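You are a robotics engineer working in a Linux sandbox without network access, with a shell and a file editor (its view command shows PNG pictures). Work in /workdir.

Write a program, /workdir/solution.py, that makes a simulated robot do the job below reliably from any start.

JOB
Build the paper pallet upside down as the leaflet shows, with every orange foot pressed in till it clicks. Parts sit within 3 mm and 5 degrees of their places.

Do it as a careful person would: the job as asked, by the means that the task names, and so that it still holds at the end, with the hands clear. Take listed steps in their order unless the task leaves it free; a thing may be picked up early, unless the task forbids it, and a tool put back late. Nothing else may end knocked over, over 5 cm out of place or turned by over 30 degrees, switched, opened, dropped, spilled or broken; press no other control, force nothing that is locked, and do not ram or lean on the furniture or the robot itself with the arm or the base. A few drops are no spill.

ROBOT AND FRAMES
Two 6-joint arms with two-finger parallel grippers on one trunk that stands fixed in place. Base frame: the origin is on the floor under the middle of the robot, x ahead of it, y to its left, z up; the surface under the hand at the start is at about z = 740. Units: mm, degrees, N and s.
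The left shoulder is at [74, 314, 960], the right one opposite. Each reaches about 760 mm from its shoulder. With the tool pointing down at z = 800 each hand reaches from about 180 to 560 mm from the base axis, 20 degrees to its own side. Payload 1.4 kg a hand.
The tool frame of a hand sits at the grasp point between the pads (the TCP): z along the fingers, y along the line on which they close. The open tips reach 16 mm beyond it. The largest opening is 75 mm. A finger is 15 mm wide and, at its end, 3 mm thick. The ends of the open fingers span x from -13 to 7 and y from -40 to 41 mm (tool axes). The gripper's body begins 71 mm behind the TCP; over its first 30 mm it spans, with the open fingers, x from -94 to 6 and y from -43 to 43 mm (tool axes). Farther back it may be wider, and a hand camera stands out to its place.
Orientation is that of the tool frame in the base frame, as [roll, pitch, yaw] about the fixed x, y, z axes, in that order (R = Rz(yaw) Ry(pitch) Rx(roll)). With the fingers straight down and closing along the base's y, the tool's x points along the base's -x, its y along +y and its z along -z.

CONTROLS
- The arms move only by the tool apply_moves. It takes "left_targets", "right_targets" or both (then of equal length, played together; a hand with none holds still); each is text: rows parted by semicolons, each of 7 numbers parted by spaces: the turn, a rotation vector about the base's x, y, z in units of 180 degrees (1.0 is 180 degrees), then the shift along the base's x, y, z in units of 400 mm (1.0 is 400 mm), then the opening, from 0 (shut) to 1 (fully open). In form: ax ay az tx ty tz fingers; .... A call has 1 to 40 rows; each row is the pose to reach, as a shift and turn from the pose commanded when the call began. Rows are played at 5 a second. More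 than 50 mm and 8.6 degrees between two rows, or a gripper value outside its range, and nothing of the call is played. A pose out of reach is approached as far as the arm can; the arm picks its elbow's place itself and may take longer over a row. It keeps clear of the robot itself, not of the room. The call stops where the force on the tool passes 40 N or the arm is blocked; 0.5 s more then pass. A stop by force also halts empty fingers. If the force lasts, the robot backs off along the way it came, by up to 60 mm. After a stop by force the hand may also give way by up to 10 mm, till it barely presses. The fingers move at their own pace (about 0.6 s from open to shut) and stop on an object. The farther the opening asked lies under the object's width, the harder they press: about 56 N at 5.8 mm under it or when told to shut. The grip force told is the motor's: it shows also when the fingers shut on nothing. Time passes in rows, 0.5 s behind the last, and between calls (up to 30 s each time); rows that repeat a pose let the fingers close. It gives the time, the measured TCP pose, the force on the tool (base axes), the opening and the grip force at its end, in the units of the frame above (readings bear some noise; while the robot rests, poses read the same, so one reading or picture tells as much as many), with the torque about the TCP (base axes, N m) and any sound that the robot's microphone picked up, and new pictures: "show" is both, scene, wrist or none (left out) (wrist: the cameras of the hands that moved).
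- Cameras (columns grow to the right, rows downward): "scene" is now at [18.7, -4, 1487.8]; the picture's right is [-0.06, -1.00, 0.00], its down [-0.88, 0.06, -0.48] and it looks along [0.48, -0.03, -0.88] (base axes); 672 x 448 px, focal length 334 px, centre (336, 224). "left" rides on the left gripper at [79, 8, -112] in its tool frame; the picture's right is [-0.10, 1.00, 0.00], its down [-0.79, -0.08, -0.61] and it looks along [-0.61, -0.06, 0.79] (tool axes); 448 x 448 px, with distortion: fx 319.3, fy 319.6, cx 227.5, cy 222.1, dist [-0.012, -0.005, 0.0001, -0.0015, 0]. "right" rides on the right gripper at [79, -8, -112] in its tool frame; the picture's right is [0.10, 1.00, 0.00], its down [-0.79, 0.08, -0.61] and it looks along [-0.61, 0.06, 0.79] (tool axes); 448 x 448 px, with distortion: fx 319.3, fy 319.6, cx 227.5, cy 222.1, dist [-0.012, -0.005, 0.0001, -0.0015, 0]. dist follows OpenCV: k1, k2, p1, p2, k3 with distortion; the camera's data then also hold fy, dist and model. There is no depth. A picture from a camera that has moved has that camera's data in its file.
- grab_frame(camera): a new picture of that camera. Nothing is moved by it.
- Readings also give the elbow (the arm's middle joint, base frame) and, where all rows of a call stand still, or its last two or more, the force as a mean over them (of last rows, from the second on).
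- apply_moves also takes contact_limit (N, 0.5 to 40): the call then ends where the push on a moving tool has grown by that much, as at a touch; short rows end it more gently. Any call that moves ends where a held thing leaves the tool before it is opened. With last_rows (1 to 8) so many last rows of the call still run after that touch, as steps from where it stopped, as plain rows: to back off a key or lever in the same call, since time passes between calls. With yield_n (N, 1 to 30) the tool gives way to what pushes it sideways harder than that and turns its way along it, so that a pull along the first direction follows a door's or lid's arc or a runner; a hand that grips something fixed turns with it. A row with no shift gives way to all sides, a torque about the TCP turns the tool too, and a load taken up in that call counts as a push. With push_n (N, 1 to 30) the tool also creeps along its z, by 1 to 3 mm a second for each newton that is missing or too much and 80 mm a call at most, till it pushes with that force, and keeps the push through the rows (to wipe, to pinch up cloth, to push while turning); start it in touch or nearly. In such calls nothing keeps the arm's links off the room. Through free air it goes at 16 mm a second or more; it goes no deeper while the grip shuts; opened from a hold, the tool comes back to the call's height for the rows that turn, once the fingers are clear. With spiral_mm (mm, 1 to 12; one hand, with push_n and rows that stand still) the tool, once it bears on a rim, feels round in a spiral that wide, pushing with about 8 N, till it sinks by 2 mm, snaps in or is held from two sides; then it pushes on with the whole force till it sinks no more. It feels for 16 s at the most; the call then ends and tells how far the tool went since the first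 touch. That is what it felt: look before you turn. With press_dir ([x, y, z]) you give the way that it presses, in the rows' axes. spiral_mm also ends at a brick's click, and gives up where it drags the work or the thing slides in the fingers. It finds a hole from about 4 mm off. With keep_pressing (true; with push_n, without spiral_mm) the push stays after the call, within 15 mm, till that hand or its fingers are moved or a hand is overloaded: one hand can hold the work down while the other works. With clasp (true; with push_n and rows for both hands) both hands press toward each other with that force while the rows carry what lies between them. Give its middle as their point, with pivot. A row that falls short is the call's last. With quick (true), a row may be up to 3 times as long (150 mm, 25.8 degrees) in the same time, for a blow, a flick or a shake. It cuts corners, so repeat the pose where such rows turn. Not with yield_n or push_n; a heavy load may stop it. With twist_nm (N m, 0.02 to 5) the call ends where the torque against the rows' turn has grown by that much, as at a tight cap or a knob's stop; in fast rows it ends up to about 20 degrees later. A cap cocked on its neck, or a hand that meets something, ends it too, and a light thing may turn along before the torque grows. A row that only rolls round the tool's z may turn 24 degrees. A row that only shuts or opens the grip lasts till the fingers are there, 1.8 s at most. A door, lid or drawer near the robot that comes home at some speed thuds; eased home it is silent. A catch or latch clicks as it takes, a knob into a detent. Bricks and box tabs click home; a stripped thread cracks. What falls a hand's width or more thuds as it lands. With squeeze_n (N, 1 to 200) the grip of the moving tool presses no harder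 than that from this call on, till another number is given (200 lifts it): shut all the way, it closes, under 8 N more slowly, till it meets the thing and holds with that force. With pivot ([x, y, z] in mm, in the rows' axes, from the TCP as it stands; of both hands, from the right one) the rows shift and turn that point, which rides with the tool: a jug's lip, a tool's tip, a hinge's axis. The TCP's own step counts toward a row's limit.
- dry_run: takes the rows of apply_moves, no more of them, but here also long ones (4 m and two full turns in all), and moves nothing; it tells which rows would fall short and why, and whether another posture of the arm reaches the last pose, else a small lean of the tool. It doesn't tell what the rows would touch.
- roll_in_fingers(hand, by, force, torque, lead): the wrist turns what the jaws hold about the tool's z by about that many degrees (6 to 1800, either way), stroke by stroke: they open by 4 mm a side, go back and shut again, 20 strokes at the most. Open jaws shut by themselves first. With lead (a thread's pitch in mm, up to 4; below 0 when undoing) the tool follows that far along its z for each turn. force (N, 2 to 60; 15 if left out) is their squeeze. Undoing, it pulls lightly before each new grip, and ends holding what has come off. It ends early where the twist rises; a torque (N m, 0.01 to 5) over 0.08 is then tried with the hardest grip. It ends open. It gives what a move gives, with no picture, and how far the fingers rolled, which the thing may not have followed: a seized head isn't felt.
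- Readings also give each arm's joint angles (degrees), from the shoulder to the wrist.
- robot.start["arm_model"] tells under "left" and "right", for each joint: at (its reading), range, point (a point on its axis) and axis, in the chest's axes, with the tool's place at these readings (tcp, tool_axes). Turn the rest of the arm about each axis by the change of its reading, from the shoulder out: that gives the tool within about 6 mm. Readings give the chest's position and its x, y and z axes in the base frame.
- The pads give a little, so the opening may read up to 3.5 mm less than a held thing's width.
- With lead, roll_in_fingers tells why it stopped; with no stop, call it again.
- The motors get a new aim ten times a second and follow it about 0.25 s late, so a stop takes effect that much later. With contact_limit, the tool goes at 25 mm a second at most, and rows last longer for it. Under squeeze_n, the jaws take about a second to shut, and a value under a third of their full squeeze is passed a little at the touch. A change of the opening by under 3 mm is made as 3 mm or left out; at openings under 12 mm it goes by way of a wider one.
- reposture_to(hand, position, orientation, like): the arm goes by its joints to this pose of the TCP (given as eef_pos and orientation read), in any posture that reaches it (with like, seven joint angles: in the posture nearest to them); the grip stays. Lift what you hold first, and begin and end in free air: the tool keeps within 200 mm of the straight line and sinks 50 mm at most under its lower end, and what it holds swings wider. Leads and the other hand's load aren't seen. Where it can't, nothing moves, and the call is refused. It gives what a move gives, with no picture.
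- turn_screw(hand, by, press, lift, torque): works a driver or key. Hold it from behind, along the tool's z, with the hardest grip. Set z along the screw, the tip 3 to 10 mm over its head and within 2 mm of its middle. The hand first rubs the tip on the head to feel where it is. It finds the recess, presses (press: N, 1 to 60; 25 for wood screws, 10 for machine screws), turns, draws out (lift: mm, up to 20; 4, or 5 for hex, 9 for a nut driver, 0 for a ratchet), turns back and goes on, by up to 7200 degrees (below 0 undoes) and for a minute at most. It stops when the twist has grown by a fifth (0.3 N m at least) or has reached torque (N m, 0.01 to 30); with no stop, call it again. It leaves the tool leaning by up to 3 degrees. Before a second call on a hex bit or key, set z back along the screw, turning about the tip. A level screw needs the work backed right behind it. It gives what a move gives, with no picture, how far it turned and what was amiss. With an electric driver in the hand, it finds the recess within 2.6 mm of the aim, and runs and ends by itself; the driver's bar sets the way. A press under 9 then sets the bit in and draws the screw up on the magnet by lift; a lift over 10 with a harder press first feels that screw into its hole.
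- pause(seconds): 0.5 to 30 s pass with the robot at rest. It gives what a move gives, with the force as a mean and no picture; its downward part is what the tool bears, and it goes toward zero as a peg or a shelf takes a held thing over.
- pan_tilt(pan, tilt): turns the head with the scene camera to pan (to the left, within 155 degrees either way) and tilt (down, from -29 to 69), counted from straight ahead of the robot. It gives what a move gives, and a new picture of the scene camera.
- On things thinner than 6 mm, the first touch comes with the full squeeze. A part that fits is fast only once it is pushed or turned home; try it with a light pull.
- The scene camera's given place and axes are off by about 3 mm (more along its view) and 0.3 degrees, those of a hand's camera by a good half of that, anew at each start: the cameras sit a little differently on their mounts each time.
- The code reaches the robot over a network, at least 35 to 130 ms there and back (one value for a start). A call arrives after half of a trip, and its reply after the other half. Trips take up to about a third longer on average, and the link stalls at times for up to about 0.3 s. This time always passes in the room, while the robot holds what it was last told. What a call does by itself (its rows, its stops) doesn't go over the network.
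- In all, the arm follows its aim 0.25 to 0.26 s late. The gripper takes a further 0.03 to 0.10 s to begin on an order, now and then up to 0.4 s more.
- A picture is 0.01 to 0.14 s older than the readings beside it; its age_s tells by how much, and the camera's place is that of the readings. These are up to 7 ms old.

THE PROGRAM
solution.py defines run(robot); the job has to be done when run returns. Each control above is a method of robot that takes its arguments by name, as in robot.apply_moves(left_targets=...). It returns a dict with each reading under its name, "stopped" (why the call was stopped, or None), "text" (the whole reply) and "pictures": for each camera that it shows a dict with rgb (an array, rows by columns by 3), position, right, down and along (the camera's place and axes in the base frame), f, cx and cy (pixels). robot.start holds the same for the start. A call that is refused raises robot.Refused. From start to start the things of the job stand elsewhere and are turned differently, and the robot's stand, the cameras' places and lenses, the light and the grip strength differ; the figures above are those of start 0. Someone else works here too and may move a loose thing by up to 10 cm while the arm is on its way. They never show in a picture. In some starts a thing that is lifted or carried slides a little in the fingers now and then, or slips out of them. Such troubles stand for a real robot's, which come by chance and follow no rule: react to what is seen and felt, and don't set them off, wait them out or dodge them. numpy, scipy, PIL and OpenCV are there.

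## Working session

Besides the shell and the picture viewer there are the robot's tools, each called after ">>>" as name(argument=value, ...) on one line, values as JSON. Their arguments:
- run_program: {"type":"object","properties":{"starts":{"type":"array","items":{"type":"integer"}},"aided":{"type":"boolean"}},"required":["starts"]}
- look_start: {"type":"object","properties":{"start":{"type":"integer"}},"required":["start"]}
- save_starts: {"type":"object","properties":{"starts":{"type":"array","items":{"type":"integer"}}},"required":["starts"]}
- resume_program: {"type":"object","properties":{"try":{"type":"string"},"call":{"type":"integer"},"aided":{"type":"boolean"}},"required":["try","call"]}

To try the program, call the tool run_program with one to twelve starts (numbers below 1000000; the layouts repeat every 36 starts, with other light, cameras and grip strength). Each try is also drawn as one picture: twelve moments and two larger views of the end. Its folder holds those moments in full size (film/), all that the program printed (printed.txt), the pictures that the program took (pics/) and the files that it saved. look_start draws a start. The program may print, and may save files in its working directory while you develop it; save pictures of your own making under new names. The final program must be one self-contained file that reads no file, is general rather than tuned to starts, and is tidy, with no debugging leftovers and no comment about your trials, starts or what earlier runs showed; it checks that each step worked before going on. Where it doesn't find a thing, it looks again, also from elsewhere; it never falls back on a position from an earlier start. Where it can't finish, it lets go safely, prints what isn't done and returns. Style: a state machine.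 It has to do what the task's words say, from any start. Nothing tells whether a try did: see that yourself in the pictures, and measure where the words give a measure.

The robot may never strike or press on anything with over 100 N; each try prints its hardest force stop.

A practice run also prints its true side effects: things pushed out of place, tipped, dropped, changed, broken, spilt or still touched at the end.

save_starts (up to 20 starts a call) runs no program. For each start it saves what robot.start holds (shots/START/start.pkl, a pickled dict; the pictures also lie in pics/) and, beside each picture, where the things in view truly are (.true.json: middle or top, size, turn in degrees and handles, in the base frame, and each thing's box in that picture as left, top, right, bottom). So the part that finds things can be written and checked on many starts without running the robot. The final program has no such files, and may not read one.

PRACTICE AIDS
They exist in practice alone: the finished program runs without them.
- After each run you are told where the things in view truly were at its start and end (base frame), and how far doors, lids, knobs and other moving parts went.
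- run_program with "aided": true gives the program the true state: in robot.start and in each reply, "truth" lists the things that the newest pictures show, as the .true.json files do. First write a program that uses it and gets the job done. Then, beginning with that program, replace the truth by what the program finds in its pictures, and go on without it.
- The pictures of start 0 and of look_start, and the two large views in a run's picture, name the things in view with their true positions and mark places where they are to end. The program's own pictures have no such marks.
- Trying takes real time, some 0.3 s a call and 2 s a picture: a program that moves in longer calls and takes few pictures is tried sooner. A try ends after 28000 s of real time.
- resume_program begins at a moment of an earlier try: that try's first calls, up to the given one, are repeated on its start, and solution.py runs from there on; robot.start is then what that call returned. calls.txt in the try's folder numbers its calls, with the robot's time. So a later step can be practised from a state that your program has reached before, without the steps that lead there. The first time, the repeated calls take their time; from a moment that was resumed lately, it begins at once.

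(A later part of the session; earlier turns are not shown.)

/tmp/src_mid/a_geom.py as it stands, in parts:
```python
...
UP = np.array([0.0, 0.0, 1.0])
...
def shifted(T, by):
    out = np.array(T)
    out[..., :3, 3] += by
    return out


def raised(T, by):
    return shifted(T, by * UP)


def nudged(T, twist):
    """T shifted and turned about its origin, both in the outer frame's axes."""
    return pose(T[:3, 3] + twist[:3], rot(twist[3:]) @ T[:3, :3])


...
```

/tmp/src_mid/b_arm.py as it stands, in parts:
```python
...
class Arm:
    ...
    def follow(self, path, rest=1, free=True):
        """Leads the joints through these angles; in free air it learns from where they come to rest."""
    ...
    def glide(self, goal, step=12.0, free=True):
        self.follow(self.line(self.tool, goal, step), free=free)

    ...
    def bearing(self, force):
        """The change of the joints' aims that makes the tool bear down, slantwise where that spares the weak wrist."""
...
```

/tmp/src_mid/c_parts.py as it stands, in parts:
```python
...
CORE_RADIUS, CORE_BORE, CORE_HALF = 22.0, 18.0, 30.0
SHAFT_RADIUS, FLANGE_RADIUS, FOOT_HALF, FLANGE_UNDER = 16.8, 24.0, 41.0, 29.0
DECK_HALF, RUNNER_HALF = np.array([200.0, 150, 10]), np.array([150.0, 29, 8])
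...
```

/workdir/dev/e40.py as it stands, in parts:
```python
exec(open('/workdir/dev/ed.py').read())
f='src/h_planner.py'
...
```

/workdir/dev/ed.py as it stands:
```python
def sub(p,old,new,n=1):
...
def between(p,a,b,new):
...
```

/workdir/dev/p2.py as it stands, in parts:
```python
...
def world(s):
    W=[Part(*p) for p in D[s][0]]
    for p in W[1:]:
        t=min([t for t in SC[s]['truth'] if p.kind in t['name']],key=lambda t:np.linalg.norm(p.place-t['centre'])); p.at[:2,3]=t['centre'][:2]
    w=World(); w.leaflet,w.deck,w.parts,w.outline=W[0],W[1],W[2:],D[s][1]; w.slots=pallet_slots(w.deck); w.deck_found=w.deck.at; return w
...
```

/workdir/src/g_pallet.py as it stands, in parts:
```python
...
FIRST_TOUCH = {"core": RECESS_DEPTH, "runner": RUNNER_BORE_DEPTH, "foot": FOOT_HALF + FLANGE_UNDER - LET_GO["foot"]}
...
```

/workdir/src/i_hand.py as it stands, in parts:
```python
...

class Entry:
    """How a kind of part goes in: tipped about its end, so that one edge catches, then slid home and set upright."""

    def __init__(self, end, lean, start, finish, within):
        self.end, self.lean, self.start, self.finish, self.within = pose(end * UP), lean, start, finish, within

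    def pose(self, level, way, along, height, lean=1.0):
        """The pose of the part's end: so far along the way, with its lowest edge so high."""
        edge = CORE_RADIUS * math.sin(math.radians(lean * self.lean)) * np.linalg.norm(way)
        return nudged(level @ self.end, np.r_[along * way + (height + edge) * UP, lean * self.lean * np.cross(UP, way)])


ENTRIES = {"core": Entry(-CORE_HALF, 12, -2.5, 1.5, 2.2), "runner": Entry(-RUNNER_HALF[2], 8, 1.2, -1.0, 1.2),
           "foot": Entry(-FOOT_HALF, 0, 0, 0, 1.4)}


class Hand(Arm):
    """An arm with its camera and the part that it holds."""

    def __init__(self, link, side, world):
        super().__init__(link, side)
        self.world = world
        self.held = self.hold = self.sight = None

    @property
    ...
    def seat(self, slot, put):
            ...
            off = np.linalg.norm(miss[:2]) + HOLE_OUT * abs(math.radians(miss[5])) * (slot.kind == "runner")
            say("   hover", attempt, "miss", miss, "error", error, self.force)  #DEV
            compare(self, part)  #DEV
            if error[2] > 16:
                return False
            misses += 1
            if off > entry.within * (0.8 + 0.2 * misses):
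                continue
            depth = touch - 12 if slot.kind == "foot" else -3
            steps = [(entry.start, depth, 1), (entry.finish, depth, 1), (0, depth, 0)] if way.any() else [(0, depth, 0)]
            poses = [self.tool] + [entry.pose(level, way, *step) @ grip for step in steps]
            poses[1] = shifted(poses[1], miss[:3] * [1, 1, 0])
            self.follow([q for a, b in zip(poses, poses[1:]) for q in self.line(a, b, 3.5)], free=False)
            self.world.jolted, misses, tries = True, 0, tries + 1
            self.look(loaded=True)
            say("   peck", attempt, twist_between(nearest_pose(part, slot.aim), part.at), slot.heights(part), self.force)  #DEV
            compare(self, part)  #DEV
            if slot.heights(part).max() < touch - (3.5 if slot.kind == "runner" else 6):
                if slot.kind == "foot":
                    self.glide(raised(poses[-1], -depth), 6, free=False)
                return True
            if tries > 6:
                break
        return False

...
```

```bash
cd /workdir; cat src/b_arm.py
```

```text
# --------------------------------------------------------------------- arm

class Calibration:
    """Kalman filter on how the true tool pose differs from the one that is read.

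    State: joint offsets (6), passing joint errors (6), base shift and tilt (6),
    tool shift and turn (6), sag of shoulder, elbow and wrist (3) and more or less backlash (6).
    """

    PASSING = slice(6, 12)
    SPREAD = np.r_[1, 1.5, 2, 2, 2, 3, [0.18] * 6, 6, 6, 3, 0.3, 0.3, 0.01, 2, 2, 2, 0.3, 0.3, 0.01, 1, 1, 0.7,
                   [0.08] * 6]
    BACKLASH = np.array([0.17, 0.07, 0.07, 0.09, 0.09, 0.09])

    def __init__(self, side):
        self.side = side
        self.x = np.zeros(len(self.SPREAD))
        self.P = np.diag(self.SPREAD ** 2)

    @property
    def backlash(self):
        return np.maximum(self.BACKLASH + self.x[27:], 0)

    def _joint_errors(self, q, way, x):
        sag = np.sin(np.radians(np.cumsum(q[1:4]) - [0, FOREARM_BEND, 0]))
        return x[:6] + x[self.PASSING] - (self.BACKLASH + x[27:]) * way + np.r_[0, x[24:27] * sag, 0, 0]

    def _frames(self, x):
        base = pose(arm_base(self.side))
        return nudged(base, x[12:18]) @ inverse(base), nudged(np.eye(4), x[18:24])

    def tool(self, q, way=0, x=None):
        """True tool pose at the readings q, reached with the joints moving that way."""
        x = self.x if x is None else x
        base, tool = self._frames(x)
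        return base @ forward(self.side, q + self._joint_errors(q, way, x)) @ tool

    def nominal(self, T):
        base, tool = self._frames(self.x)
        return inverse(base) @ T @ inverse(tool)

    def slack(self, T):
        """How much farther the arm may stretch at true tool poses; it sways if it is read as far straighter than it is."""
        true, read = (np.hypot(*arm_plane(self.side, at)[2:]) for at in (T, self.nominal(T)))
        return LONGEST_REACH - np.maximum(true, read + np.maximum(np.maximum(read - true, 0) ** 2 / 34 - 1.8, 0))

    def overreach(self, T):
        """The shifts by which true tool poses lie beyond reach."""
        azimuth, _, out, up = arm_plane(self.side, T)
        way = unit(np.stack([out * np.cos(azimuth), out * np.sin(azimuth), up], axis=-1))
        return way * np.maximum(-self.slack(T), 0)[..., None]

    def joints(self, T):
        """The readings at which the tool truly has the pose T (or a stack of poses), or comes nearest to it."""
        true = backward(self.side, self.nominal(shifted(T, -self.overreach(T))))
        sag = np.sin(np.radians(np.cumsum(true[..., 1:4], axis=-1) - [0, FOREARM_BEND, 0]))
        q = true - self.x[:6] - self.x[self.PASSING]
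        q[..., 1:4] -= self.x[24:27] * sag
        return q

    def travelled(self, by):
        keep = np.ones(len(self.x))
        keep[self.PASSING] = np.exp(-np.abs(by).max() / 40 - np.minimum(np.abs(by), 1) * 0.1)
        self.x *= keep
        self.P = self.P * np.outer(keep, keep) + np.diag((1 - keep ** 2) * self.SPREAD ** 2)

    def distrust(self):
        """Allows for a larger error of the joints where the arm stands now."""
        self.P[self.PASSING, self.PASSING] += np.eye(6) * 0.6 ** 2

    def _slope(self, q, way):
        here = self.tool(q, way)
        steps = np.eye(len(self.x)) * 0.01
        return np.array([twist_between(here, self.tool(q, way, self.x + s)) for s in steps]).T / 0.01

    def doubt(self, q, way):
        slope = self._slope(q, way)
        return slope @ self.P @ slope.T

    def learn(self, q, way, seen, doubt_after):
        """Takes in a tool pose and its covariance that were fitted from the present doubt."""
        slope = self._slope(q, way)
        before = slope @ self.P @ slope.T
        gain = self.P @ slope.T @ np.linalg.inv(before)
        for _ in range(3):
            self.x = self.x + gain @ twist_between(self.tool(q, way), seen)
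        self.P = self.P - gain @ (before - doubt_after) @ gain.T


class Mishap(Exception):
    """A step did not go as meant."""


class Link:
    """The robot's controls, with the last readings and all that was heard."""

    def __init__(self, robot):
        self.robot, self.reply, self.sounds, self.arms = robot, robot.start, [], []

    def call(self, name, **arguments):
        reply = getattr(self.robot, name)(**arguments)
        logcall(name, arguments, reply)  #DEV
        if reply.get("heard"):
            self.sounds.append(str(reply["heard"]))
        if "left_eef_pos" in reply:
            self.reply = reply
            for arm in self.arms:
                arm.refresh()
        return reply

    @property
    def clicks(self):
        return sum(sound.count("snap") for sound in self.sounds)

    def view(self, camera):
        return View(self.call("grab_frame", camera=camera)["pictures"][camera])


class Arm:
    """Moves one arm by true tool poses, leading each joint by what its friction holds back."""

    STIFFNESS = np.array([80.0, 80, 80, 10, 10, 10])

    def __init__(self, link, side):
        self.link, self.side = link, side
        self.calibration = Calibration(side)
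        self.q = self._read_joints()
        self.aim, self.aim_known = self.q.copy(), True
        self.way = np.zeros(6)
        self.bias = np.array([0, -0.2, -0.1, -0.1, 0, 0])
        self.drag = np.array([0.45, 1.2, 0.8, 0.8, 0.65, 0.6])
        self.opening, self.failed_poses = 75.0, []
        link.arms.append(self)

    def _read_joints(self):
        return np.delete(np.array(self.link.reply[self.side + "_joint angles"], float), 2)

    def refresh(self):
        """Takes the joints from the pose reading, which is finer than the joint readings."""
        read = self._read_joints()
        fine = backward(self.side, self.read_pose())
        q = np.clip(fine, read - 0.06, read + 0.06) if np.all(np.abs(fine - read) < 1) else read
        self.calibration.travelled(np.where(np.abs(q - self.q) > 0.1, q - self.q, 0))
        self.way = np.clip(self.way + (q - self.q) / 0.2, -1, 1)
        self.q = q

    def read_pose(self):
        reply = self.link.reply
        turn = Rotation.from_euler("xyz", reply[self.side + "_orientation"], degrees=True)
        return pose(reply[self.side + "_eef_pos"], turn.as_matrix())

    @property
    def tool(self):
        return self.calibration.tool(self.q, self.way)

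    @property
    def width(self):
        return self.link.reply[self.side + "_width"]

    @property
    def force(self):
        return np.array(self.link.reply[self.side + "_force"])

    def _rows_between(self, last, aim):
        count = 1
        while True:
            rows = [last + (aim - last) * k / count for k in range(count + 1)]
            poses = [forward(self.side, row) for row in rows]
            steps = np.array([twist_between(a, b) for a, b in zip(poses, poses[1:])])
            excess = max(np.linalg.norm(steps[:, :3], axis=1).max() / 48, np.linalg.norm(steps[:, 3:], axis=1).max() / 8.4,
                         np.abs(aim - last).max() / count / 10)
            if excess <= 1:
                return rows[1:]
            count = max(count + 1, int(count * excess))

    def play(self, aims, **options):
        """Plays joint aims as rows."""
        rows = [row for last, aim in zip([self.aim] + list(aims), aims) for row in self._rows_between(last, aim)]
        for first in range(0, len(rows), 40):
            batch, origin = rows[first:first + 40], forward(self.side, self.aim)
            steps = [twist_between(origin, forward(self.side, aim)) for aim in batch]
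            text = "; ".join(" ".join("%.5f" % v for v in (*s[3:] / 180, *s[:3] / 400, self.opening / 75)) for s in steps)
            reply = self.link.call("apply_moves", **{self.side + "_targets": text}, **options)
            self.aim = batch[-1]
            short = any("out of reach" in key for key in reply)
            if reply["stopped"] or short:
                self.aim, self.aim_known = self.q + self.bias, False
            if reply["stopped"] or short and np.abs(steps).max() > 0.01:
                raise Mishap("the %s arm stopped: %s" % (self.side, reply["stopped"] or "out of reach"))

    def lead(self, q):
        """How far each joint's aim has to run ahead of it; the shoulder rubs harder the more it bears."""
        out = np.linalg.norm(arm_chain(self.side, q)[1][3, :2] - arm_base(self.side)[:2])
        return self.drag * [1, max(out, 230) / 340, 1, 1, 1, 1]

    def follow(self, path, rest=1, free=True):
        """Leads the joints through these angles; in free air it learns from where they come to rest."""
        play = self.calibration.backlash
        aims, last, way, run = [], self.q - play * self.way, self.way * 0.6, np.zeros(6)
        for q in path:
            moving = np.abs(q - last) > 0.08
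            run = np.where(moving, np.where(run * (q - last) > 0, run, 0) + q - last, run)
            way, last = np.where(moving, np.sign(q - last), way), np.where(moving, q, last)
            aims.append(np.clip(last + self.bias + way * (self.lead(q) + play), JOINT_LOW + 0.3, JOINT_HIGH - 0.3))
        self.play(aims + aims[-1:] * rest)
        self.way = np.where(np.abs(run) > 0.35, np.sign(run), self.way)
        if free and self.aim_known:
            miss = np.where(np.abs(way) == 1, np.clip(last + way * play - self.q, -1, 1), 0)
            self.bias += 0.3 * miss
            self.drag = np.clip(self.drag + 0.08 * way * miss, 0.2, 1.8)
        elif free:
            self.aim, self.aim_known = self.q + self.bias + way * self.lead(self.q), True

    def line(self, start, goal, step):
        """Joint angles along the straight way between two tool poses."""
        twist = twist_between(start, goal)
        count = int(max(np.linalg.norm(twist[:3]), 4 * np.linalg.norm(twist[3:])) / step) + 1
        return list(self.calibration.joints(np.array([nudged(start, twist * k / count) for k in range(1, count + 1)])))

    def glide(self, goal, step=12.0, free=True):
        self.follow(self.line(self.tool, goal, step), free=free)

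    def descend(self, goal, height):
        """Comes down to a pose from this height, each time in the same way, so that its miss repeats."""
        top = raised(goal, height)
        rise = self.line(self.tool, raised(self.tool, max(0.0, top[2, 3] - self.tool[2, 3])), 12)
        way_down = self.line(top, goal, 3.5)
        start = self.calibration.joints(top)
        still = np.abs(way_down[-1] - start) < 0.4
        aside = start - 0.8 * still * np.where(way_down[-1] - start < -0.05, -1, 1)
        self.follow(rise + [aside, aside, start] + way_down, free=False)

    def bearing(self, force):
        """The change of the joints' aims that makes the tool bear down, slantwise where that spares the weak wrist."""
        here = forward(self.side, self.q)[:3, 3]
        levers = np.array([forward(self.side, self.q + step)[:3, 3] - here for step in np.eye(6) * 0.01]) / math.radians(0.01)
        down, out = (np.degrees(force * levers @ way / 1000 / self.STIFFNESS)
                     for way in (-UP, unit((here - arm_base(self.side)) * [1, 1, 0])))
        change = down + out * np.clip((np.clip(down[3], -5, 5) - down[3]) / out[3], -0.3, 0.3)
        return np.r_[change[:3], np.clip(change[3:], -6, 6)]

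    def grip(self, opening, rows=4, **options):
        self.opening = opening
        self.play([self.aim] * rows, **options)
```

```bash
cd /workdir; cat dev/ed.py; grep -n "FIRST_TOUCH" src/*.py | head; grep -n "entry\.\|ENTRIES" src/*.py | grep -v "^src/i_hand"; sed -n 1,140p src/g_pallet.py
```

```text
def sub(p,old,new,n=1):
    p='/workdir/'+(p if '.' in p else 'src/'+p+'.py'); s=open(p).read(); assert old in s,(p,old); open(p,'w').write(s.replace(old,new,n))
def between(p,a,b,new):
    p='/workdir/'+(p if '.' in p else 'src/'+p+'.py'); s=open(p).read(); i=s.index(a); j=s.index(b,i) if b else len(s); open(p,'w').write(s[:i]+new+s[j:])
src/g_pallet.py:14:FIRST_TOUCH = {"core": RECESS_DEPTH, "runner": RUNNER_BORE_DEPTH, "foot": FOOT_HALF + FLANGE_UNDER - LET_GO["foot"]}
src/i_hand.py:334:        part, entry, touch = self.held, ENTRIES[slot.kind], FIRST_TOUCH[slot.kind]


# ------------------------------------------------------------------ pallet

STEPS = ("core", "runner", "foot")
CORE_SEAT = DECK_HALF[2] - RECESS_DEPTH + CORE_HALF
RUNNER_SEAT = CORE_SEAT + CORE_HALF - RUNNER_BORE_DEPTH + RUNNER_HALF[2]
FOOT_SEAT = RUNNER_SEAT + RUNNER_HALF[2] - FLANGE_UNDER
MARKS = {"core": [(0, 0, -CORE_HALF), (0, 0, CORE_HALF)], "runner": [(-HOLE_OUT, 0, 0), (HOLE_OUT, 0, 0)],
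         "foot": [(0, 0, FLANGE_UNDER)]}
PLAY = {"core": 1.3, "runner": 1.0, "foot": 0.0}
MARGINS = {"core": 0.0, "runner": 4.0, "foot": 0.0}  # A touch on its end tips a seated runner off.
LET_GO = {"core": 0.0, "runner": 0.0, "foot": 38.0}
FIRST_TOUCH = {"core": RECESS_DEPTH, "runner": RUNNER_BORE_DEPTH, "foot": FOOT_HALF + FLANGE_UNDER - LET_GO["foot"]}


class Slot:
    """A place of the finished pallet, the slots that it rests on, and the part that fills it."""

    def __init__(self, kind, deck, on_deck, supports=()):
        self.kind, self.deck, self.on_deck, self.supports = kind, deck, on_deck, supports
        self.part, self.clicked, self.presses = None, False, 0
        self.seen_empty, self.best_match, self.alarms = False, 0.0, 0

    @property
    def at(self):
        return self.deck.at @ self.on_deck

    @property
    def release(self):
        """The pose in which the hand lets the part go."""
        return raised(self.at, LET_GO[self.kind])

    @property
    def aim(self):
        """The pose of release, as the parts beneath truly lie."""
        aim, beneath = self.release, [slot.part for slot in self.supports]
        if self.kind == "runner":
            first, second = (core.place for core in beneath)
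            aim = pose(np.r_[(first + second)[:2] / 2, aim[2, 3]], rot_z(heading(second - first)))
        elif self.kind == "foot":
            aim[:2, 3] = min(carry(beneath[0].at, MARKS["runner"]), key=lambda hole: np.linalg.norm(hole - aim[:3, 3]))[:2]
        return aim

    def trial(self, part, failed):
        """The pose to aim the part at, ever farther to alternate sides after so many failed tries."""
        way = rot_z(heading(self.at[:3, 0]) + (180 if self.kind == "runner" else 137) * failed)[:, 0]
        return shifted(nearest_pose(part, self.aim), way * min(1.8 * failed, 1.2 + 0.5 * failed))

    def heights(self, part):
        """How far the part's marks lie above the pose of release."""
        return carry(part.at, MARKS[self.kind])[:, 2] - carry(nearest_pose(part, self.release), MARKS[self.kind])[:, 2]

    def holds(self, part):
        """Whether the part sits in this slot, as far as pictures can tell."""
        off = carry(part.at, MARKS[self.kind]) - carry(nearest_pose(part, self.at), MARKS[self.kind])
        return np.linalg.norm(off[:, :2], axis=1).max() < 6 and off[:, 2].max() < {"core": 4, "runner": 3, "foot": 8}[self.kind]

    def settled(self, part):
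        """The part's pose as far as this slot allows it."""
        middle = np.r_[self.aim[:2, 3], self.at[2, 3]]
        off = (part.place - middle) * [1, 1, 0]
        return pose(middle + unit(off) * min(np.linalg.norm(off), PLAY[self.kind]), rot_z(heading(part.at[:, 0])))

    def guesses(self):
        """The poses that a part may have come to here: seated, on the rim, or caught in it askew."""
        poses = [self.at, raised(self.at, {"core": RECESS_DEPTH, "runner": RUNNER_BORE_DEPTH, "foot": 30}[self.kind])]
        for out, up, tilt, ways in ((5, 5, 15, SPINS[::4]), (21, 4, 61, SPINS[::2])) if self.kind == "core" else ():
            poses += [nudged(self.at, np.r_[out * way + up * UP, tilt * np.cross(UP, way)]) for way in ways[:, :3, 0]]
        return poses

    def shows(self, view):
        """What the hole for a core or a foot shows: "hole" if it is plainly empty, "foot", or None."""
        if self.kind == "core":
            return "hole" if shows_floor(view, self.at[:3, 3] - CORE_HALF * UP) else None
        top = raised(self.supports[0].part.at, RUNNER_HALF[2])
        pixels = view.pixels(np.vstack([np.r_[self.aim[:2, 3], top[2, 3]], carry(top, [(x, 18, 0) for x in (-70, 0, 70)])]))
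        light, redness, sunlit = (view.sample(plane, pixels) for plane in (view.light, view.redness, view.sunlit))
        return "hole" if light[0] < np.median(light[1:]) - 1.05 else "foot" if redness[0] > 0.45 or sunlit[0] > 0.5 else None

    @property
    def ready(self):
        return self.part is None and all(support.part for support in self.supports)

    def fill(self, part):
        if self.part:
            self.part.margin = 0.0
        self.part, self.clicked, self.presses, self.best_match = part, False, 0, 0.0
        if part:
            part.at, part.margin = self.settled(part), MARGINS[self.kind]


def pallet_slots(deck):
    cores = {(x, y): Slot("core", deck, pose((x, y, CORE_SEAT))) for x, y in HOLES}
    runners = {x: Slot("runner", deck, pose((x, 0, RUNNER_SEAT), rot_z(90)), [cores[x, -HOLE_OUT], cores[x, HOLE_OUT]])
               for x in COLUMNS}
    return [*cores.values(), *runners.values()] + [Slot("foot", deck, pose((x, y, FOOT_SEAT)), [runners[x]]) for x, y in HOLES]


def nearest_pose(part, at):
    """Of the poses that look just like `at`, the one nearest to the part's own."""
    if part.kind in ("deck", "runner"):
        return at if at[:3, 0] @ part.at[:3, 0] > 0 else at @ pose(turn=rot_z(180))
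    reversed_ = part.kind == "core" and part.axis @ at[:3, 2] < 0
    return pose(at[:3, 3], swing(part.axis, -at[:3, 2] if reversed_ else at[:3, 2]) @ part.at[:3, :3])


class World:
    """What is known of the table: its outline, the leaflet, the deck, the parts and the pallet's slots."""

    def __init__(self):
        self.outline = self.leaflet = self.deck = self.deck_found = None
        self.parts, self.slots, self.doubted = [], [], []
        self.scene_error, self.jolted = np.eye(4), False

    @property
    def things(self):
        return [thing for thing in (self.deck, self.leaflet) if thing] + self.parts

    def seated(self):
        return [slot.part for slot in self.slots if slot.part]

    def loose(self, kind=None):
        return [part for part in self.parts if part not in self.seated() and kind in (None, part.kind)]

    def missing(self, kind):
        return COUNTS[kind] - sum(part.kind == kind for part in self.parts)

    def ground(self, place):
        """The point of the table or the deck beneath this place."""
        on_deck = self.deck.distance(np.r_[place[:2], self.deck.place[2]]) < 0
        return np.r_[place[:2], TABLE + 2 * DECK_HALF[2] * on_deck]

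    def slot_at(self, part):
        """The slot, ready for its part, at which this part lies; or None."""
        return next((slot for slot in self.slots if slot.kind == part.kind and slot.ready
                     and np.linalg.norm(slot.at[:2, 3] - part.place[:2]) < 28 and part.place[2] > slot.at[2, 3] - 8), None)

    def forget(self, part):
        """Takes a part for missing, and all that rested on it for loose."""
```

```bash
cd /workdir; cp -r src src_051; cat > dev/e1.py <<'EOF'
exec(open('/workdir/dev/ed.py').read())
between('i_hand','class Entry:','class Hand(Arm):','''class Entry:
    """How a kind of part goes in: tipped about its end, so that one edge catches, then slid home and set upright.

    Each step tells how far along the way the end is, how high its lowest edge, the share of the lean, and the push in N.
    """

    def __init__(self, end, lean, within, steps):
        self.end, self.lean, self.within, self.steps, self.start = pose(end * UP), lean, within, steps, steps[0][0]

    def pose(self, level, way, along, height, lean=1.0):
        """The pose of the part's end: so far along the way, with its lowest edge so high."""
        edge = CORE_RADIUS * abs(math.sin(math.radians(lean * self.lean))) * np.linalg.norm(way)
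        return nudged(level @ self.end, np.r_[along * way + (height + edge) * UP, lean * self.lean * np.cross(UP, way)])


ENTRIES = {
    "core": Entry(-CORE_HALF, 12, 2.2, [(-2.5, -3, 1, 0), (1.5, -3, 1, 0), (0, -3, 0, 0)]),
    "runner": Entry(-RUNNER_HALF[2], 8, 1.2, [(1.2, 0, 1, 0), (1.2, 0, 1, 0.7), (-1, -1, 1, 1), (0, -4, -0.25, 1.5), (0, -4, 0, 2.5)]),
    "foot": Entry(-FOOT_HALF, 0, 1.4, [(0, FIRST_TOUCH["foot"] - 12, 0, 0)]),
}


''')
between('i_hand','''            depth = touch - 12 if slot.kind == "foot" else -3''','''            self.world.jolted, misses, tries = True''','''            steps = entry.steps if way.any() else entry.steps[-1:]
            poses = [shifted(entry.pose(level, way, along, height, lean) @ grip, miss[:3] * [1, 1, 0] * (along == steps[0][0]))
                     for along, height, lean, _ in steps]
            self.bear_along(poses, [step[3] for step in steps])
''')
sub('i_hand','self.glide(raised(poses[-1], -depth), 6, free=False)','self.glide(raised(poses[-1], -steps[-1][1]), 6, free=False)')
sub('b_arm','''    def grip(self, opening''','''    def bear_along(self, poses, forces):
        """Leads the tool slowly through these poses, bearing down with these forces as it reaches them."""
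        path, push = [], self.bearing(1.0)
        for start, goal, first, last in zip([self.tool] + poses, poses, [0] + forces, forces):
            line = self.line(start, goal, 3.5)
            line += line[-1:] * (2 * (first != last and len(line) < 3))
            path += [q + push * force for q, force in zip(line, np.linspace(first, last, len(line) + 1)[1:])]
        self.follow(path, free=False)

    def grip(self, opening''')
EOF
python dev/e1.py; python dev/build.py; timeout 900 python dev/smoke.py runs/021_start9 140 2>&1 | tail -5; sed -n 140,265p src/g_pallet.py
```

```text
2554 lines
Trouble: a core does not go in
Trouble: a core is not where it was
calls 131 robot s 274.3 real s 13 cpu 16
replayed
        """Takes a part for missing, and all that rested on it for loose."""
        self.parts.remove(part)
        for slot in self.slots:
            if slot.part is part or not all(support.part for support in slot.supports):
                slot.fill(None)

    def discover(self, view):
        """Finds table, leaflet and deck in a picture of the scene camera, and how that camera sits."""
        self.outline = table_outline(view)
        if self.outline is None:
            return False
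        survey = Survey(view, self.outline)
        self.leaflet = survey.leaflet()
        self.deck = survey.find("deck", self.things)
        if self.deck:
            given = view.camera
            mount = Freedom(None, view.eye, np.diag([2.5, 2.5, 4, 0.25, 0.25, 0.25]))
            Fit(view, [self.deck], [mount, Freedom.level([self.deck], 20, 2)]).refine((3, 2, 2))
            self.scene_error, view.camera = inverse(given) @ view.camera, given
            self.slots, self.deck_found = pallet_slots(self.deck), self.deck.at
        return self.deck is not None

    def follow_deck(self, survey):
        """Notices if the deck has been moved; tells whether it was found."""
        deck, riders = Part("deck", self.deck.at), self.seated()
        fit = Fit(survey.view, [deck], [Freedom.level([deck], 4, 1.5)], self.parts).refine((4, 3, 2, 2))
        if fit.share(deck) < 0.55:
            deck = survey.find("deck", [thing for thing in self.things if thing not in [self.deck] + riders])
            if deck is None:
                return False
        motion = nearest_pose(self.deck, deck.at) @ inverse(self.deck.at)
        corners = self.deck.hulls()[0]
        say("deck", np.abs(carry(motion, corners) - corners).max(), fit.share(fit.parts[0]))  #DEV
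        if np.abs(carry(motion, corners) - corners).max() > 1.5:
            for thing in [self.deck] + riders:
                thing.at = motion @ thing.at
        self.jolted = False
        return True

    def looks_seated(self, slot, view):
        """Whether the scene camera still shows the slot's part; a core under a runner shows only through the hole."""
        if slot.kind == "foot":
            return slot.shows(view) != "hole"
        loaded = any(slot in other.supports for other in self.slots if other.part)
        if loaded and slot.kind == "core":
            holes = [other for other in self.slots if other.ready and np.allclose(other.on_deck[:2, 3], slot.on_deck[:2, 3])]
            return all(hole.shows(view) for hole in holes)
        part = Part(slot.kind, slot.part.at)
        others = [thing for thing in self.things if thing is not slot.part]
        fit = Fit(view, [part], [Freedom.level([part], 1.5, 1)], others).refine((3, 2, 2))
        slot.best_match = max(slot.best_match, fit.share(part))
        return fit.shown[0] < 12 or fit.share(part) > (0.3 if loaded else max(0.45, slot.best_match - 0.22))

    def follow_seated(self, view):
        """Forgets the parts that no longer look seated, unless their slots have often raised this alarm."""
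        for slot in self.slots[::-1]:
            if slot.part and slot.alarms < 3 and not self.looks_seated(slot, view):
                say("lost", slot.kind, slot.part.place, "seated", slot.best_match)  #DEV
                slot.alarms += 1
                self.forget(slot.part)

    def follow_loose(self, view, held):
        """Fits the loose parts to a picture and forgets those that match badly; gives those that matched in part."""
        unsure = []
        for part in [part for part in self.loose() if part not in held]:
            at = part.at
            fit = Fit(view, [part], [Freedom.level([part], 4, 4)], self.things).refine((3, 2, 2))
            if np.linalg.norm(part.place - at[:3, 3]) < 3:
                part.at = at
            if fit.shown[0] > 12 and fit.share(part) < 0.6:
                say("lost", part.kind, at[:3, 3], fit.shown, fit.matched)  #DEV
                self.forget(part)
                part.at = at
                if fit.share(part) > 0.35:
                    unsure.append(part)
        return unsure

    def seek_in_slot(self, view, slot):
        """The part that lies unknown at this slot, or None."""
        middle = slot.at[None, :3, 3]
        if any(part.distance(middle)[0] < 10 or part.hides(view.eye, middle, 10, 0)[0] for part in self.loose()):
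            return None
        if slot.kind != "runner" and slot.shows(view) != {"core": None, "foot": "foot"}[slot.kind]:
            return None
        parts = [Part(slot.kind, at) for at in slot.guesses()]
        fits = [Fit(view, [part], [Freedom.level([part], 1.5, 1.5)], self.things).refine((2, 2)) for part in parts]
        shares = [fit.matched[0] / max(fit.shown[0], 20) for fit in fits]
        shares[0] += 0.15
        if max(shares) > {"core": 0.55, "runner": 0.75, "foot": 0.0}[slot.kind]:
            say("found in slot", slot.kind, slot.at[:3, 3], np.array(shares) * 100)  #DEV
            return parts[np.argmax(shares)]
        return None

    def seek_parts(self, survey):
        """Looks for the missing parts: in the slots, then on the table and the deck."""
        for slot in self.slots:
            part = slot.ready and not slot.seen_empty and self.missing(slot.kind) and self.seek_in_slot(survey.view, slot)
            if part:
                self.parts.append(part)
                if slot.kind == "foot" and slot.holds(part):
                    slot.fill(part)
        for kind in ("foot", "runner", "core"):
            while self.missing(kind):
                part = survey.find(kind, self.things, self.doubted)
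                if part is None:
                    break
                say("found", part.kind, part.place, part.axis, round(survey.last, 2))  #DEV
                part.seen_from = survey.view.eye
                self.parts.append(part)

    def update(self, view, held):
        """Brings all up to date from a picture of the scene camera; tells whether the deck was found."""
        if self.deck is None and not self.discover(view):
            return False
        view.camera = view.camera @ self.scene_error
        survey = Survey(view, self.outline)
        if not self.follow_deck(survey):
            return False
        self.follow_seated(view)
        unsure = self.follow_loose(view, held)
        self.seek_parts(survey)
        for part in unsure:
            if self.missing(part.kind) and all(other.distance(part.place) > 5 for other in self.parts):
                say("kept", part.kind, part.place)  #DEV
                self.parts.append(part)
        return True
```

```bash
cd /workdir; cat src/e_plan.py; cat dev/q4.py | head -40; cat dev/lg.py
```

```text
# ------------------------------------------------------------------ grasps

DOWN = np.diag([-1.0, 1, -1])
PAD = np.array([-3.0, 0, 1])
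FINGER_END = 16.0
ROBOT_BODY = [Part("robot", pose((0, 0, 585)), [(np.array([166.0, 440, 300]), 0.0, False)]),
              Part("robot", pose((0, 0, 1200)), [(np.array([60.0, 60, 400]), 0.0, True)])] + [
              Part("robot", pose(arm_base(side)), [(np.array([55.0, 55, 90]), 0.0, True)]) for side in SIDES]


def finger_rows(width):
    """Slices through a finger, from its tip back: z, least and greatest x, inner and outer y."""
    z = np.array([14.0, 4, -8, -21, -35, -49, -63])
    back = np.interp(z, [-58, -48, -35, -20, 0, 16], [-95, -80, -59, -39, -16, -6])
    return np.c_[z, back, np.full(7, 6.0), np.full(7, width / 2), width / 2 + 4 + 0.3 * (14 - z)]


def hand_balls(side, width):
    """Balls that fill the hand at an opening: x, y, z and radius in the tool's frame."""
    balls = [(x, y, -84, 18) for x in (-80, -56, -32, -8) for y in (-28, 0, 28)]
    balls += [(-44, 0, -125, 38), (-44, 0, -190, 68), (25, 0, -128, 12), (55, 0, -128, 12), (87, 8 * SIDES[side], -123, 20)]
    for z, back, front, inner, outer in finger_rows(width):
        radius = (outer - inner) / 2
        for x in np.linspace(back + radius, front - radius, 2 if z > 0 else 4):
            balls += [(x, sense * (inner + radius), z, radius) for sense in (-1, 1)]
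    return np.array(balls)


def part_balls(part):
    if part.kind == "runner":
        return np.array([(x, y, 0, 11) for x in np.linspace(-142, 142, 15) for y in (-20, 0, 20)])
    return np.array([(0, 0, z, 26) for z in ((-24, 0, 28) if part.kind == "foot" else (-16, 16))])


def clearance(tools, balls, obstacles):
    """For each tool pose, the least gap between its balls and the table or the obstacles, up to 30."""
    points = (tools[:, :3, :3] @ balls[:, :3].T + tools[:, :3, 3:]).transpose(0, 2, 1).reshape(-1, 3)
    radii = np.tile(balls[:, 3], len(tools))
    low, high = points.T - radii - 30, points.T + radii + 30
    gaps = np.minimum(points[:, 2] - TABLE - radii, 30)
    for obstacle in obstacles:
        least, most = obstacle.bounds()
        near = np.flatnonzero((low[0] < most[0]) & (high[0] > least[0]) & (low[1] < most[1]) & (high[1] > least[1])
                              & (low[2] < most[2]))
        gaps[near] = np.minimum(gaps[near], obstacle.distance(points[near]) - radii[near] - obstacle.margin)
    return gaps.reshape(len(tools), -1).min(axis=1)


def first_touch(tools, balls, part):
    """The middle of the ball that first meets the part as the tool goes through these poses."""
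    points = np.array([carry(tool, balls[:, :3]) for tool in tools])
    gaps = part.distance(points) - balls[:, 3]
    step = np.maximum(gaps.min(axis=1), 0).argmin()
    return points[step, gaps[step].argmin()]


class Grasp:
    """A way to hold a part: how far along it, how the hand leans against it, and the width held.

    An awkward grasp may also stop short of the part's middle, or close askew to it.
    With no width, it is a touch with the tips of the shut fingers.
    """

    def __init__(self, along, lean, width, cost=0.0, short=0.0, skew=0.0):
        self.along, self.lean, self.width, self.cost, self.short, self.skew = along, lean, width, cost, short, skew
        self.opening = 72 if skew else min(width + 16, 72) if width else 0
        self.point = PAD + short * UP if width else np.array([-6 * np.sign(lean), 0, FINGER_END])

    def tools(self, part, side):
        """The tool poses that hold the part in this way."""
        turn = rot_y(self.lean) @ DOWN
        if part.kind == "runner":
            tip = FINGER_END * math.cos(math.radians(self.lean)) + 6 * abs(math.sin(math.radians(self.lean)))
            return part.at @ SPINS[[0, len(SPINS) // 2]] @ pose((self.along, 0, tip - 4.5), turn)
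        first = UP if abs(part.axis[2]) < 0.8 else part.place - arm_base(side)
        across = unit(np.cross(part.axis, first))
        frame = pose(part.place + part.axis * self.along, np.c_[np.cross(across, part.axis), across, part.axis])
        return frame @ SPINS @ pose(turn=rot_x(self.skew) @ turn) @ pose(-self.point)


def hole_slant(along, lean):
    """How slantwise the hand's camera sees the best hole of a runner that is held in this way; infinite if it sees none."""
    holes = (np.array([[-HOLE_OUT, 0, 0], [HOLE_OUT, 0, 0]]) - [along, 0, 0]) @ rot_y(lean) @ DOWN
    angles = np.degrees(np.arctan2(79 - holes[:, 0], 115 + holes[:, 2]))
    return np.where((angles > 9) & (angles < 51), np.abs(angles - lean), np.inf).min()


SPINS = np.array([pose(turn=rot_z(angle)) for angle in range(0, 360, 12)])
GRASPS = {
    "core": [Grasp(16, lean, 44, 0.004 * abs(lean)) for lean in range(-64, 65, 8)]
            + [Grasp(21, lean, 44, 0.5 + (short / 11) ** 2, short) for lean in (-56, -62, -66, -69) for short in (7, 13, 19)],
    "foot": [Grasp(35, lean, 48, 0.008 * abs(lean)) for lean in range(-84, 85, 6)],
    "runner": [Grasp(along, lean, 58, 0.01 * abs(along) + (hole_slant(along, lean) / 50) ** 2)
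               for along in range(-90, 91, 15) for lean in range(-45, 28, 9) if hole_slant(along, lean) < 90],
}
PRESSES = [Grasp(FOOT_HALF, lean, 0) for lean in range(-60, 31, 3)]
STROKE, HOOK = Grasp(0, 0, 0), Grasp(0, 0, 0)
AWKWARD_GRASPS = {
    "core": [Grasp(along, lean, 44, (short / 11) ** 2, short) for along in (-16, 0, 16, 23) for short in (0, 7, 13, 19)
             for lean in range(-132, 133, 6)],
    "foot": [Grasp(along, sense * lean, width, (short / 9) ** 2 + (skew / 22) ** 2, short, skew)
             for along, width in ((35, 48), (8, 34), (-14, 34), (-30, 34)) for short in (0, 6, 11) for skew in (0, -18, 18, -34, 34)
             for lean in range(24, 157, 12) for sense in (-1, 1) if short < 11 or width < 48]
            + [Grasp(-34, lean, 34, 2.4 + (skew / 22) ** 2, 14, skew) for lean in range(-153, -131, 3) for skew in range(-24, 25, 8)],
    "runner": [Grasp(along, lean, 58, 0.01 * abs(along)) for along in range(-125, 126, 25) for lean in range(-60, 61, 15)],
}


def backed_off(tools, share=1.0):
    """Where the hand waits and looks before it goes in to these poses."""
    return shifted(tools, share * (35 * UP - 55 * tools[..., :3, 2]))


def reach_costs(arm, tools, width, obstacles):
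    """How awkward it is to go to each pose, back off from it and lift from it; infinite if it can't be done."""
    ways = np.array([tools, backed_off(tools, 0.35), backed_off(tools), raised(tools, 70)])
    beyond = arm.calibration.overreach(ways)
    ways[..., :3, 3] -= beyond
    beyond = np.linalg.norm(beyond, axis=-1)
    joints = arm.calibration.joints(ways)
    room = np.minimum(joint_room(joints[0]), joint_room(joints[1:]).min(axis=0) + 2)
    costs = np.full(len(tools), np.inf)
    fit = np.flatnonzero((room > 3) & (beyond[0] == 0) & (beyond[1] < 4) & (tools[:, 2, 2] < 0.15))
    if len(fit):
        gap = clearance(ways[:3, fit].reshape(-1, 4, 4), hand_balls(arm.side, width), obstacles).reshape(3, -1).min(axis=0)
        lean = np.arccos(-tools[fit, 2, 2].clip(-1, 1))
        bend = np.degrees(np.sqrt((arm.calibration.slack(tools[fit]) + 1.8) / 64.5)) - 8
        costs[fit] = (np.where(gap > 0.5, 2.5 * np.exp(-gap.clip(0) / 4), np.inf) + 2 * np.exp(-room[fit] / 8)
                      + 2 * np.exp(-bend / 10) + 0.6 * lean ** 2 + 0.5 * np.abs(tools[fit, 2, 1]) + tools[fit, 2, 1] ** 2)
    for failed in arm.failed_poses:
        costs += np.exp(-(((tools - failed)[:, :3] / [0.4, 0.4, 0.4, 40]) ** 2).sum(axis=(1, 2)))
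    return costs


class Stand:
    """A pose in which a part rests, with the cost and the best tool pose for each arm and grasp there."""

    def __init__(self, part, arms, grasps, obstacles, cost=0.0):
        self.part, self.cost = part, cost
        self.options = [(arm, grasp) for arm in arms for grasp in grasps]
        tools = np.array([grasp.tools(part, arm.side) for arm, grasp in self.options])
        costs = np.empty(tools.shape[:2])
        for arm, opening in {(arm, grasp.opening) for arm, grasp in self.options}:
            these = [(a, grasp.opening) == (arm, opening) for a, grasp in self.options]
            costs[these] = reach_costs(arm, tools[these].reshape(-1, 4, 4), opening, obstacles).reshape(-1, tools.shape[1])
        self.costs = costs.min(axis=1) + [grasp.cost / 2 for _, grasp in self.options]
        self.tools = tools[np.arange(len(tools)), costs.argmin(axis=1)]


class Transfer:
    """One arm taking a part at one tool pose and putting it down at another."""

    def __init__(self, part, arm, grasp, take, put, cost, goal=None):
        self.part, self.arm, self.grasp, self.take, self.put = part, arm, grasp, take, put
        self.cost, self.origin, self.goal, self.slot = cost, part.at, goal, None

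    @classmethod
    def between(cls, source, target):
        costs = source.costs + target.costs + source.cost + target.cost
        best = int(costs.argmin())
        return cls(source.part, *source.options[best], source.tools[best], target.tools[best], costs[best], target.part.at)


def cheapest_route(sources, relays, targets):
    """The cheapest chain of up to three transfers from a source to a target: its cost and its first transfer."""
    onward = {target: 0.0 for target in targets}
    for _ in range(2):
        onward.update({relay: min(Transfer.between(relay, stand).cost + rest for stand, rest in onward.items())
                       for relay in relays})
    routes = [(Transfer.between(source, stand), rest) for source in sources for stand, rest in onward.items()]
    return min(((first.cost + rest, first) for first, rest in routes), key=lambda route: route[0], default=(np.inf, None))
exec(open('/workdir/dev/rp.py').read())
VERB=True
job=load('runs/'+sys.argv[1],int(sys.argv[2])); play(job,int(sys.argv[3]))
# compact seat log:  lg.py RUN [from] [to]
import sys,re
L=open(sys.argv[1]+'/log.txt').read().splitlines(); a=int(sys.argv[2]) if len(sys.argv)>2 else 0; b=int(sys.argv[3]) if len(sys.argv)>3 else 1e9
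sq=lambda s:re.sub(r'\[ ','[',re.sub(r'\s+',' ',s)).replace('.0,',',').replace('.0]',']').replace('. ',' ').replace(' ]',']')
for i,l in enumerate(L):
    m=re.match(r'(\d+) ',l)
    if not m: print(l); continue
    if not a<=int(m.group(1))<=b: continue
    if re.search('PLAN|TROUBLE|PRESSED|CALL|tight|lost|refound|found in|hover|peck| way |down|again|Error',l):
        l=re.sub(r' error .*','',l); t=L[i+1] if i+1<len(L) and 'truth' in L[i+1] else ''
        t=re.search(r'truth (\[.*?\]) tilt (\d+) mine-truth (\[.*?\])',t)
        print(sq(l+(' | T%s t%s e%s'%t.groups() if t else ''))[:230])
```

```bash
cd /workdir; python dev/lg.py runs/051_start122 415 470 | cut -c1-200; python dev/lg.py runs/051_start188 455 480 | cut -c1-200; cat dev/rp.py | head -70
```

```text
418 PLAN runner right [556.9 -584.9 748] -> [475.1 -235.2 812] slot a-90 l-45 s0 k0 6.4
424 TROUBLE a runner is gone from before the fingers
427 lost runner [557.5 -586.8 748] [162.] [35.]
439 lost core [587.6 -237 780] seated 0.8679549114331723
439 found in slot core [585.9 -235.6 780] [90.6 38.7 17.7 25.9 36.5 53.1 58.6 28.7 29.4 13.4 13.9 16.1 13.5 9 17.3 24.9 24.4 27 31.6 16.1 8.2 9.7 9 16.8 13.5]
439 PLAN core right [584.1 -235.6 780] -> [585.9 -235.6 780] slot a16 l-32 s0 k0 0.7
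455 hover 7 miss [1.3 -1.1 -0.1 0 -0.2 -0.2] | T[499, -32, 824] t1 e[-1.4 -0.4 0.9]
457 hover 8 miss [-0.2 0.2 0.1 0.1 -0.2 -0.2] | T[498, -31, 824] t1 e[-2 -0.1 1.1]
459 peck 8 [4 1.8 9.2 0.3 0.2 0] [9.6 8.7] [3.3 3.7 3.3] | T[498, -32, 821] t7 e[-1.4 0 0.2]
461 hover 9 miss [0.1 0.1 0 0.1 -0.1 0.4] | T[490, -31, 824] t1 e[-1.7 -0.3 1]
463 peck 9 [-2.5 0.1 3 0.2 0.1 0.2] [3.2 2.8] [4.7 2.8 1.2] | T[491, -34, 815] t7 e[-1 0.4 0]
463 TROUBLE a runner does not go in
468 down [1.1 -0.6 3.3 -0.7 0.2 0.2] 2.2
470 down [1.6 -1 3.1 -0.8 0.2 0.1] 2.1
471 CALL apply_moves {} {'stopped': 'stopped in row 1 (right hand): the force on the tool passed its limit at 40 N (the readings are from after the stop); the commanded pose is now the measured one'}
471 TROUBLE the right arm stopped: stopped in row 1 (right hand): the force on the tool passed its limit at 40 N (the readings are from after the stop); the commanded pose is now the measured one
474 PLAN runner right [495.1 -566.8 748] -> [493.2 -30.1 812] slot a-60 l-9 s0 k0 2.8
# replay from a checkpoint with recorded replies:  job=load(run,n); play(job,until)
exec(open('/workdir/dev/rv.py').read())
import types; _m=sys.modules['sol']=types.ModuleType('sol'); vars(_m).update({k:v for k,v in globals().items() if isinstance(v,type)})
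def logcall(*a): pass
def checkpoint(*a): pass
def compare(*a): pass
def compare_world(*a): pass
class Done(BaseException): pass
class Robot:
    class Refused(Exception): pass
    def __init__(s,r,n):
        s.r,s.n,s.until=r,n,n
        s.start=[c[2] for c in r.C[:n] if 'left_eef_pos' in c[2]][-1]
    def __getattr__(s,name):
        def call(**a):
            if s.n>=s.until: s.asked=(name,a); raise Done()
            c=s.r.C[s.n]; s.n+=1
            assert c[0]==name,(s.n,c[0],name)
            x=dict(c[2]); x.setdefault('stopped',None)
            if name=='grab_frame': x['pictures']={a['camera']:s.r.pic(s.n)}
            return x
        return call
def _patch(old,new):
    for k,v in vars(new).items(): vars(old).setdefault(k,v)
def load(run,n=None):
    r=Run(run); ST=pickle.load(open(run+'/states.pkl','rb')); n=max(k for k in ST if n is None or k<=n)
    name,job=pickle.loads(ST[n]); robot=Robot(r,n); fresh=Job(robot)
    job.link.robot,job.link.reply,job.troubles,job.first=robot,robot.start,fresh.troubles,name
    for o,f in [(job,fresh),(job.world,fresh.world),(job.planner,fresh.planner)]+list(zip(job.hands,fresh.hands))+list(zip(job.world.slots,pallet_slots(job.world.deck)))+[(p,Part(p.kind,p.at)) for p in job.world.things if p.kind in SOLIDS]: _patch(o,f)
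    return job
def play(job,until):
    job.link.robot.until=until; job.prepare=lambda: getattr(job,job.first)
    try: job.run()
    except Done: pass
```

```bash
cd /workdir; sed -n '/^4[2-5][0-9] /p' runs/051_start122/log.txt | cut -c1-220 | tail -60; tail -12 runs/051_start122/log.txt | cut -c1-200; grep -n "^4[67][0-9] " runs/051_start188/log.txt | cut -c1-260 | sed -n 8,40p
```

```text
429 found foot [359.  199.3 761. ] [0.4 0.9 0.1] 0.91
429 found foot [527.7 322.5 761. ] [0.9 0.4 0.1] 0.9
429 found foot [668.5 203.1 761. ] [ 0.9 -0.3  0.1] 0.92
429 found foot [481.  483.2 761. ] [0.3 1.  0.1] 0.89
429 found foot [680.  300.4 761. ] [ 0.  -1.   0.1] 0.93
429 found foot [760.  376.6 761. ] [-0.2  1.   0.1] 0.88
429 found runner [ 624.5 -620.9  748. ] [0. 0. 1.] 0.95
431 deck 2.3959561675507643 1.0
433 deck 1.484896741330715 1.0
433 == plan
433 == search
435 deck 2.52570389209842 1.0
435 found foot [358.9 199.5 761. ] [0.4 0.9 0.1] 0.9
435 found foot [668.3 203.  761. ] [ 0.9 -0.3  0.1] 0.92
435 found foot [527.6 322.4 761. ] [0.9 0.4 0.1] 0.89
435 found foot [481.1 483.2 761. ] [0.3 1.  0.1] 0.89
435 found foot [680.  300.4 761. ] [ 0.  -1.   0.1] 0.93
435 found foot [759.9 376.9 761. ] [-0.2  1.   0.1] 0.86
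435 found runner [ 624.5 -621.   748. ] [0. 0. 1.] 0.95
437 deck 2.3598393424675805 1.0
439 deck 1.0580222974033404 1.0
439 lost core [ 587.6 -237.   780. ] seated 0.8679549114331723
439 found in slot core [ 585.9 -235.6  780. ] [90.6 38.7 17.7 25.9 36.5 53.1 58.6 28.7 29.4 13.4 13.9 16.1 13.5  9.  17.3 24.9 24.4 27.  31.6 16.1  8.2  9.7  9.  16.8 13.5]
439 == plan
439 PLAN core right [ 584.1 -235.6  780. ] -> [ 585.9 -235.6  780. ] slot a16 l-32 s0 k0 0.7
439 == sight
441    look d33/33 r7/11 c3/3 c59/61 [ 0.2  2.2  0.   0.1 -0.1  0.2]
441       fit 0.97 [61.7] [ 0.2 -0.  -0.1  0.   0.  -0. ]
441 == survey
443 deck 1.0250880298566472 1.0
443    world [478.0, -79.0, 750.0] -90.0 [-1.4  3.9] missing [0, 0, 0] bad []
443 == plan
443 == search
445 deck 2.30898624847282 1.0
445 found foot [359.  199.3 761. ] [0.4 0.9 0.1] 0.91
445 found foot [668.5 203.  761. ] [ 0.9 -0.3  0.1] 0.92
445 found foot [527.9 322.5 761. ] [0.9 0.4 0.1] 0.9
445 found foot [481.4 483.2 761. ] [0.3 1.  0.1] 0.89
445 found foot [680.3 300.  761. ] [ 0.  -1.   0.1] 0.93
445 found foot [760.3 377.  761. ] [-0.2  1.   0.1] 0.88
445 found runner [ 624.5 -621.   748. ] [0. 0. 1.] 0.95
447 deck 2.182802327274487 1.0
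449 deck 1.2807381963376088 1.0
449 == plan
449 == search
451 deck 2.185455030873527 1.0
451 found foot [359.1 199.2 761. ] [0.4 0.9 0.1] 0.91
451 found foot [528.  322.4 761. ] [0.9 0.4 0.1] 0.9
451 found foot [668.9 203.3 761. ] [ 0.9 -0.3  0.1] 0.92
451 found foot [481.2 483.2 761. ] [0.3 1.  0.1] 0.88
451 found foot [680.2 300.3 761. ] [ 0.  -1.   0.1] 0.94
451 found foot [760.3 377.6 761. ] [-0.2  1.   0.1] 0.89
451 found runner [ 624.5 -621.   748. ] [0. 0. 1.] 0.95
453 deck 2.26317552445596 1.0
455 deck 1.209654682237101 1.0
455 == plan
455 == press
455 == finish
456    world [478.0, -79.0, 750.0] -90.0 [-1.5  3.9] missing [0, 0, 0] bad []
456 == report
451 found foot [668.9 203.3 761. ] [ 0.9 -0.3  0.1] 0.92
451 found foot [481.2 483.2 761. ] [0.3 1.  0.1] 0.88
451 found foot [680.2 300.3 761. ] [ 0.  -1.   0.1] 0.94
451 found foot [760.3 377.6 761. ] [-0.2  1.   0.1] 0.89
451 found runner [ 624.5 -621.   748. ] [0. 0. 1.] 0.95
453 deck 2.26317552445596 1.0
455 deck 1.209654682237101 1.0
455 == plan
455 == press
455 == finish
456    world [478.0, -79.0, 750.0] -90.0 [-1.5  3.9] missing [0, 0, 0] bad []
456 == report
808:463    rim 0 4.0 0.25
809:463    look d1/1 r24/24 c0/0 c2/3 [ 0.2  0.3  0.3 -0.  -0.1  0.1]
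810:463    peck 9 [-2.5  0.1  3.   0.2  0.1  0.2] [3.2 2.8] [4.7 2.8 1.2]
811:463       truth [491.0, -34.0, 815.0] tilt 7 mine-truth [-1.   0.4  0. ] my tilt 0.2 deck [493.0, -33.0] -90.0
812:463 TROUBLE a runner does not go in
813:463 == recover
814:464 == set_aside
815:466       fit 0.79 [99.] [-0.2  0.   0.3  0.2 -0.1 -0. ]
816:466       fit 0.79 [100.] [ 0.1  0.  -0.1  1.8 -0.1 -0. ]
817:466    look d11/11 r36/36 c0/1 [-0.1 -0.3 -0.1 -0.   0.  -0.1]
818:466    room 0.0 0.0
819:468       fit 0.83 [99.] [ 0.3 -0.1 -0.4  0.1  0.3 -0. ]
820:468    look d7/7 r3/3 [-0.2  0.4  0.6  0.   0.   0. ]
821:468    down [ 1.1 -0.6  3.3 -0.7  0.2  0.2] 2.2
822:470       fit 0.82 [100.] [ 0.1 -0.2 -0.1 -0.   0.1 -0.1]
823:470    look d7/7 r3/3 [-0.1  0.5  1.1  0.   0.   0. ]
824:470    down [ 1.6 -1.   3.1 -0.8  0.2  0.1] 2.1
825:471    CALL apply_moves {} {'stopped': 'stopped in row 1 (right hand): the force on the tool passed its limit at 40 N (the readings are from after the stop); the commanded pose is now the measured one'}
826:471 TROUBLE the right arm stopped: stopped in row 1 (right hand): the force on the tool passed its limit at 40 N (the readings are from after the stop); the commanded pose is now the measured one
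827:471 == recover
828:472 == survey
829:474 deck 1.1940503348112657 1.0
830:474    world [493.0, -33.0, 750.0] -90.0 [0.2 2.9] missing [0, 0, 0] bad []
831:474 == plan
832:474 PLAN runner right [ 495.1 -566.8  748. ] -> [493.2 -30.1 812. ] slot a-60 l-9 s0 k0 2.8
833:474 == sight
834:476    look r130/138 r22/22 [ 0.2  0.3  0.3 -0.   0.   0. ]
835:476 == take
836:476    found [-1.  -1.1  0.   0.   0.   0.2] gap 3.8
837:478    look r112/122 r6/6 [ 0.3 -0.2  0.3 -0.  -0.1 -0. ]
838:479    approach [ 1.5  3.6 -2.2]
```

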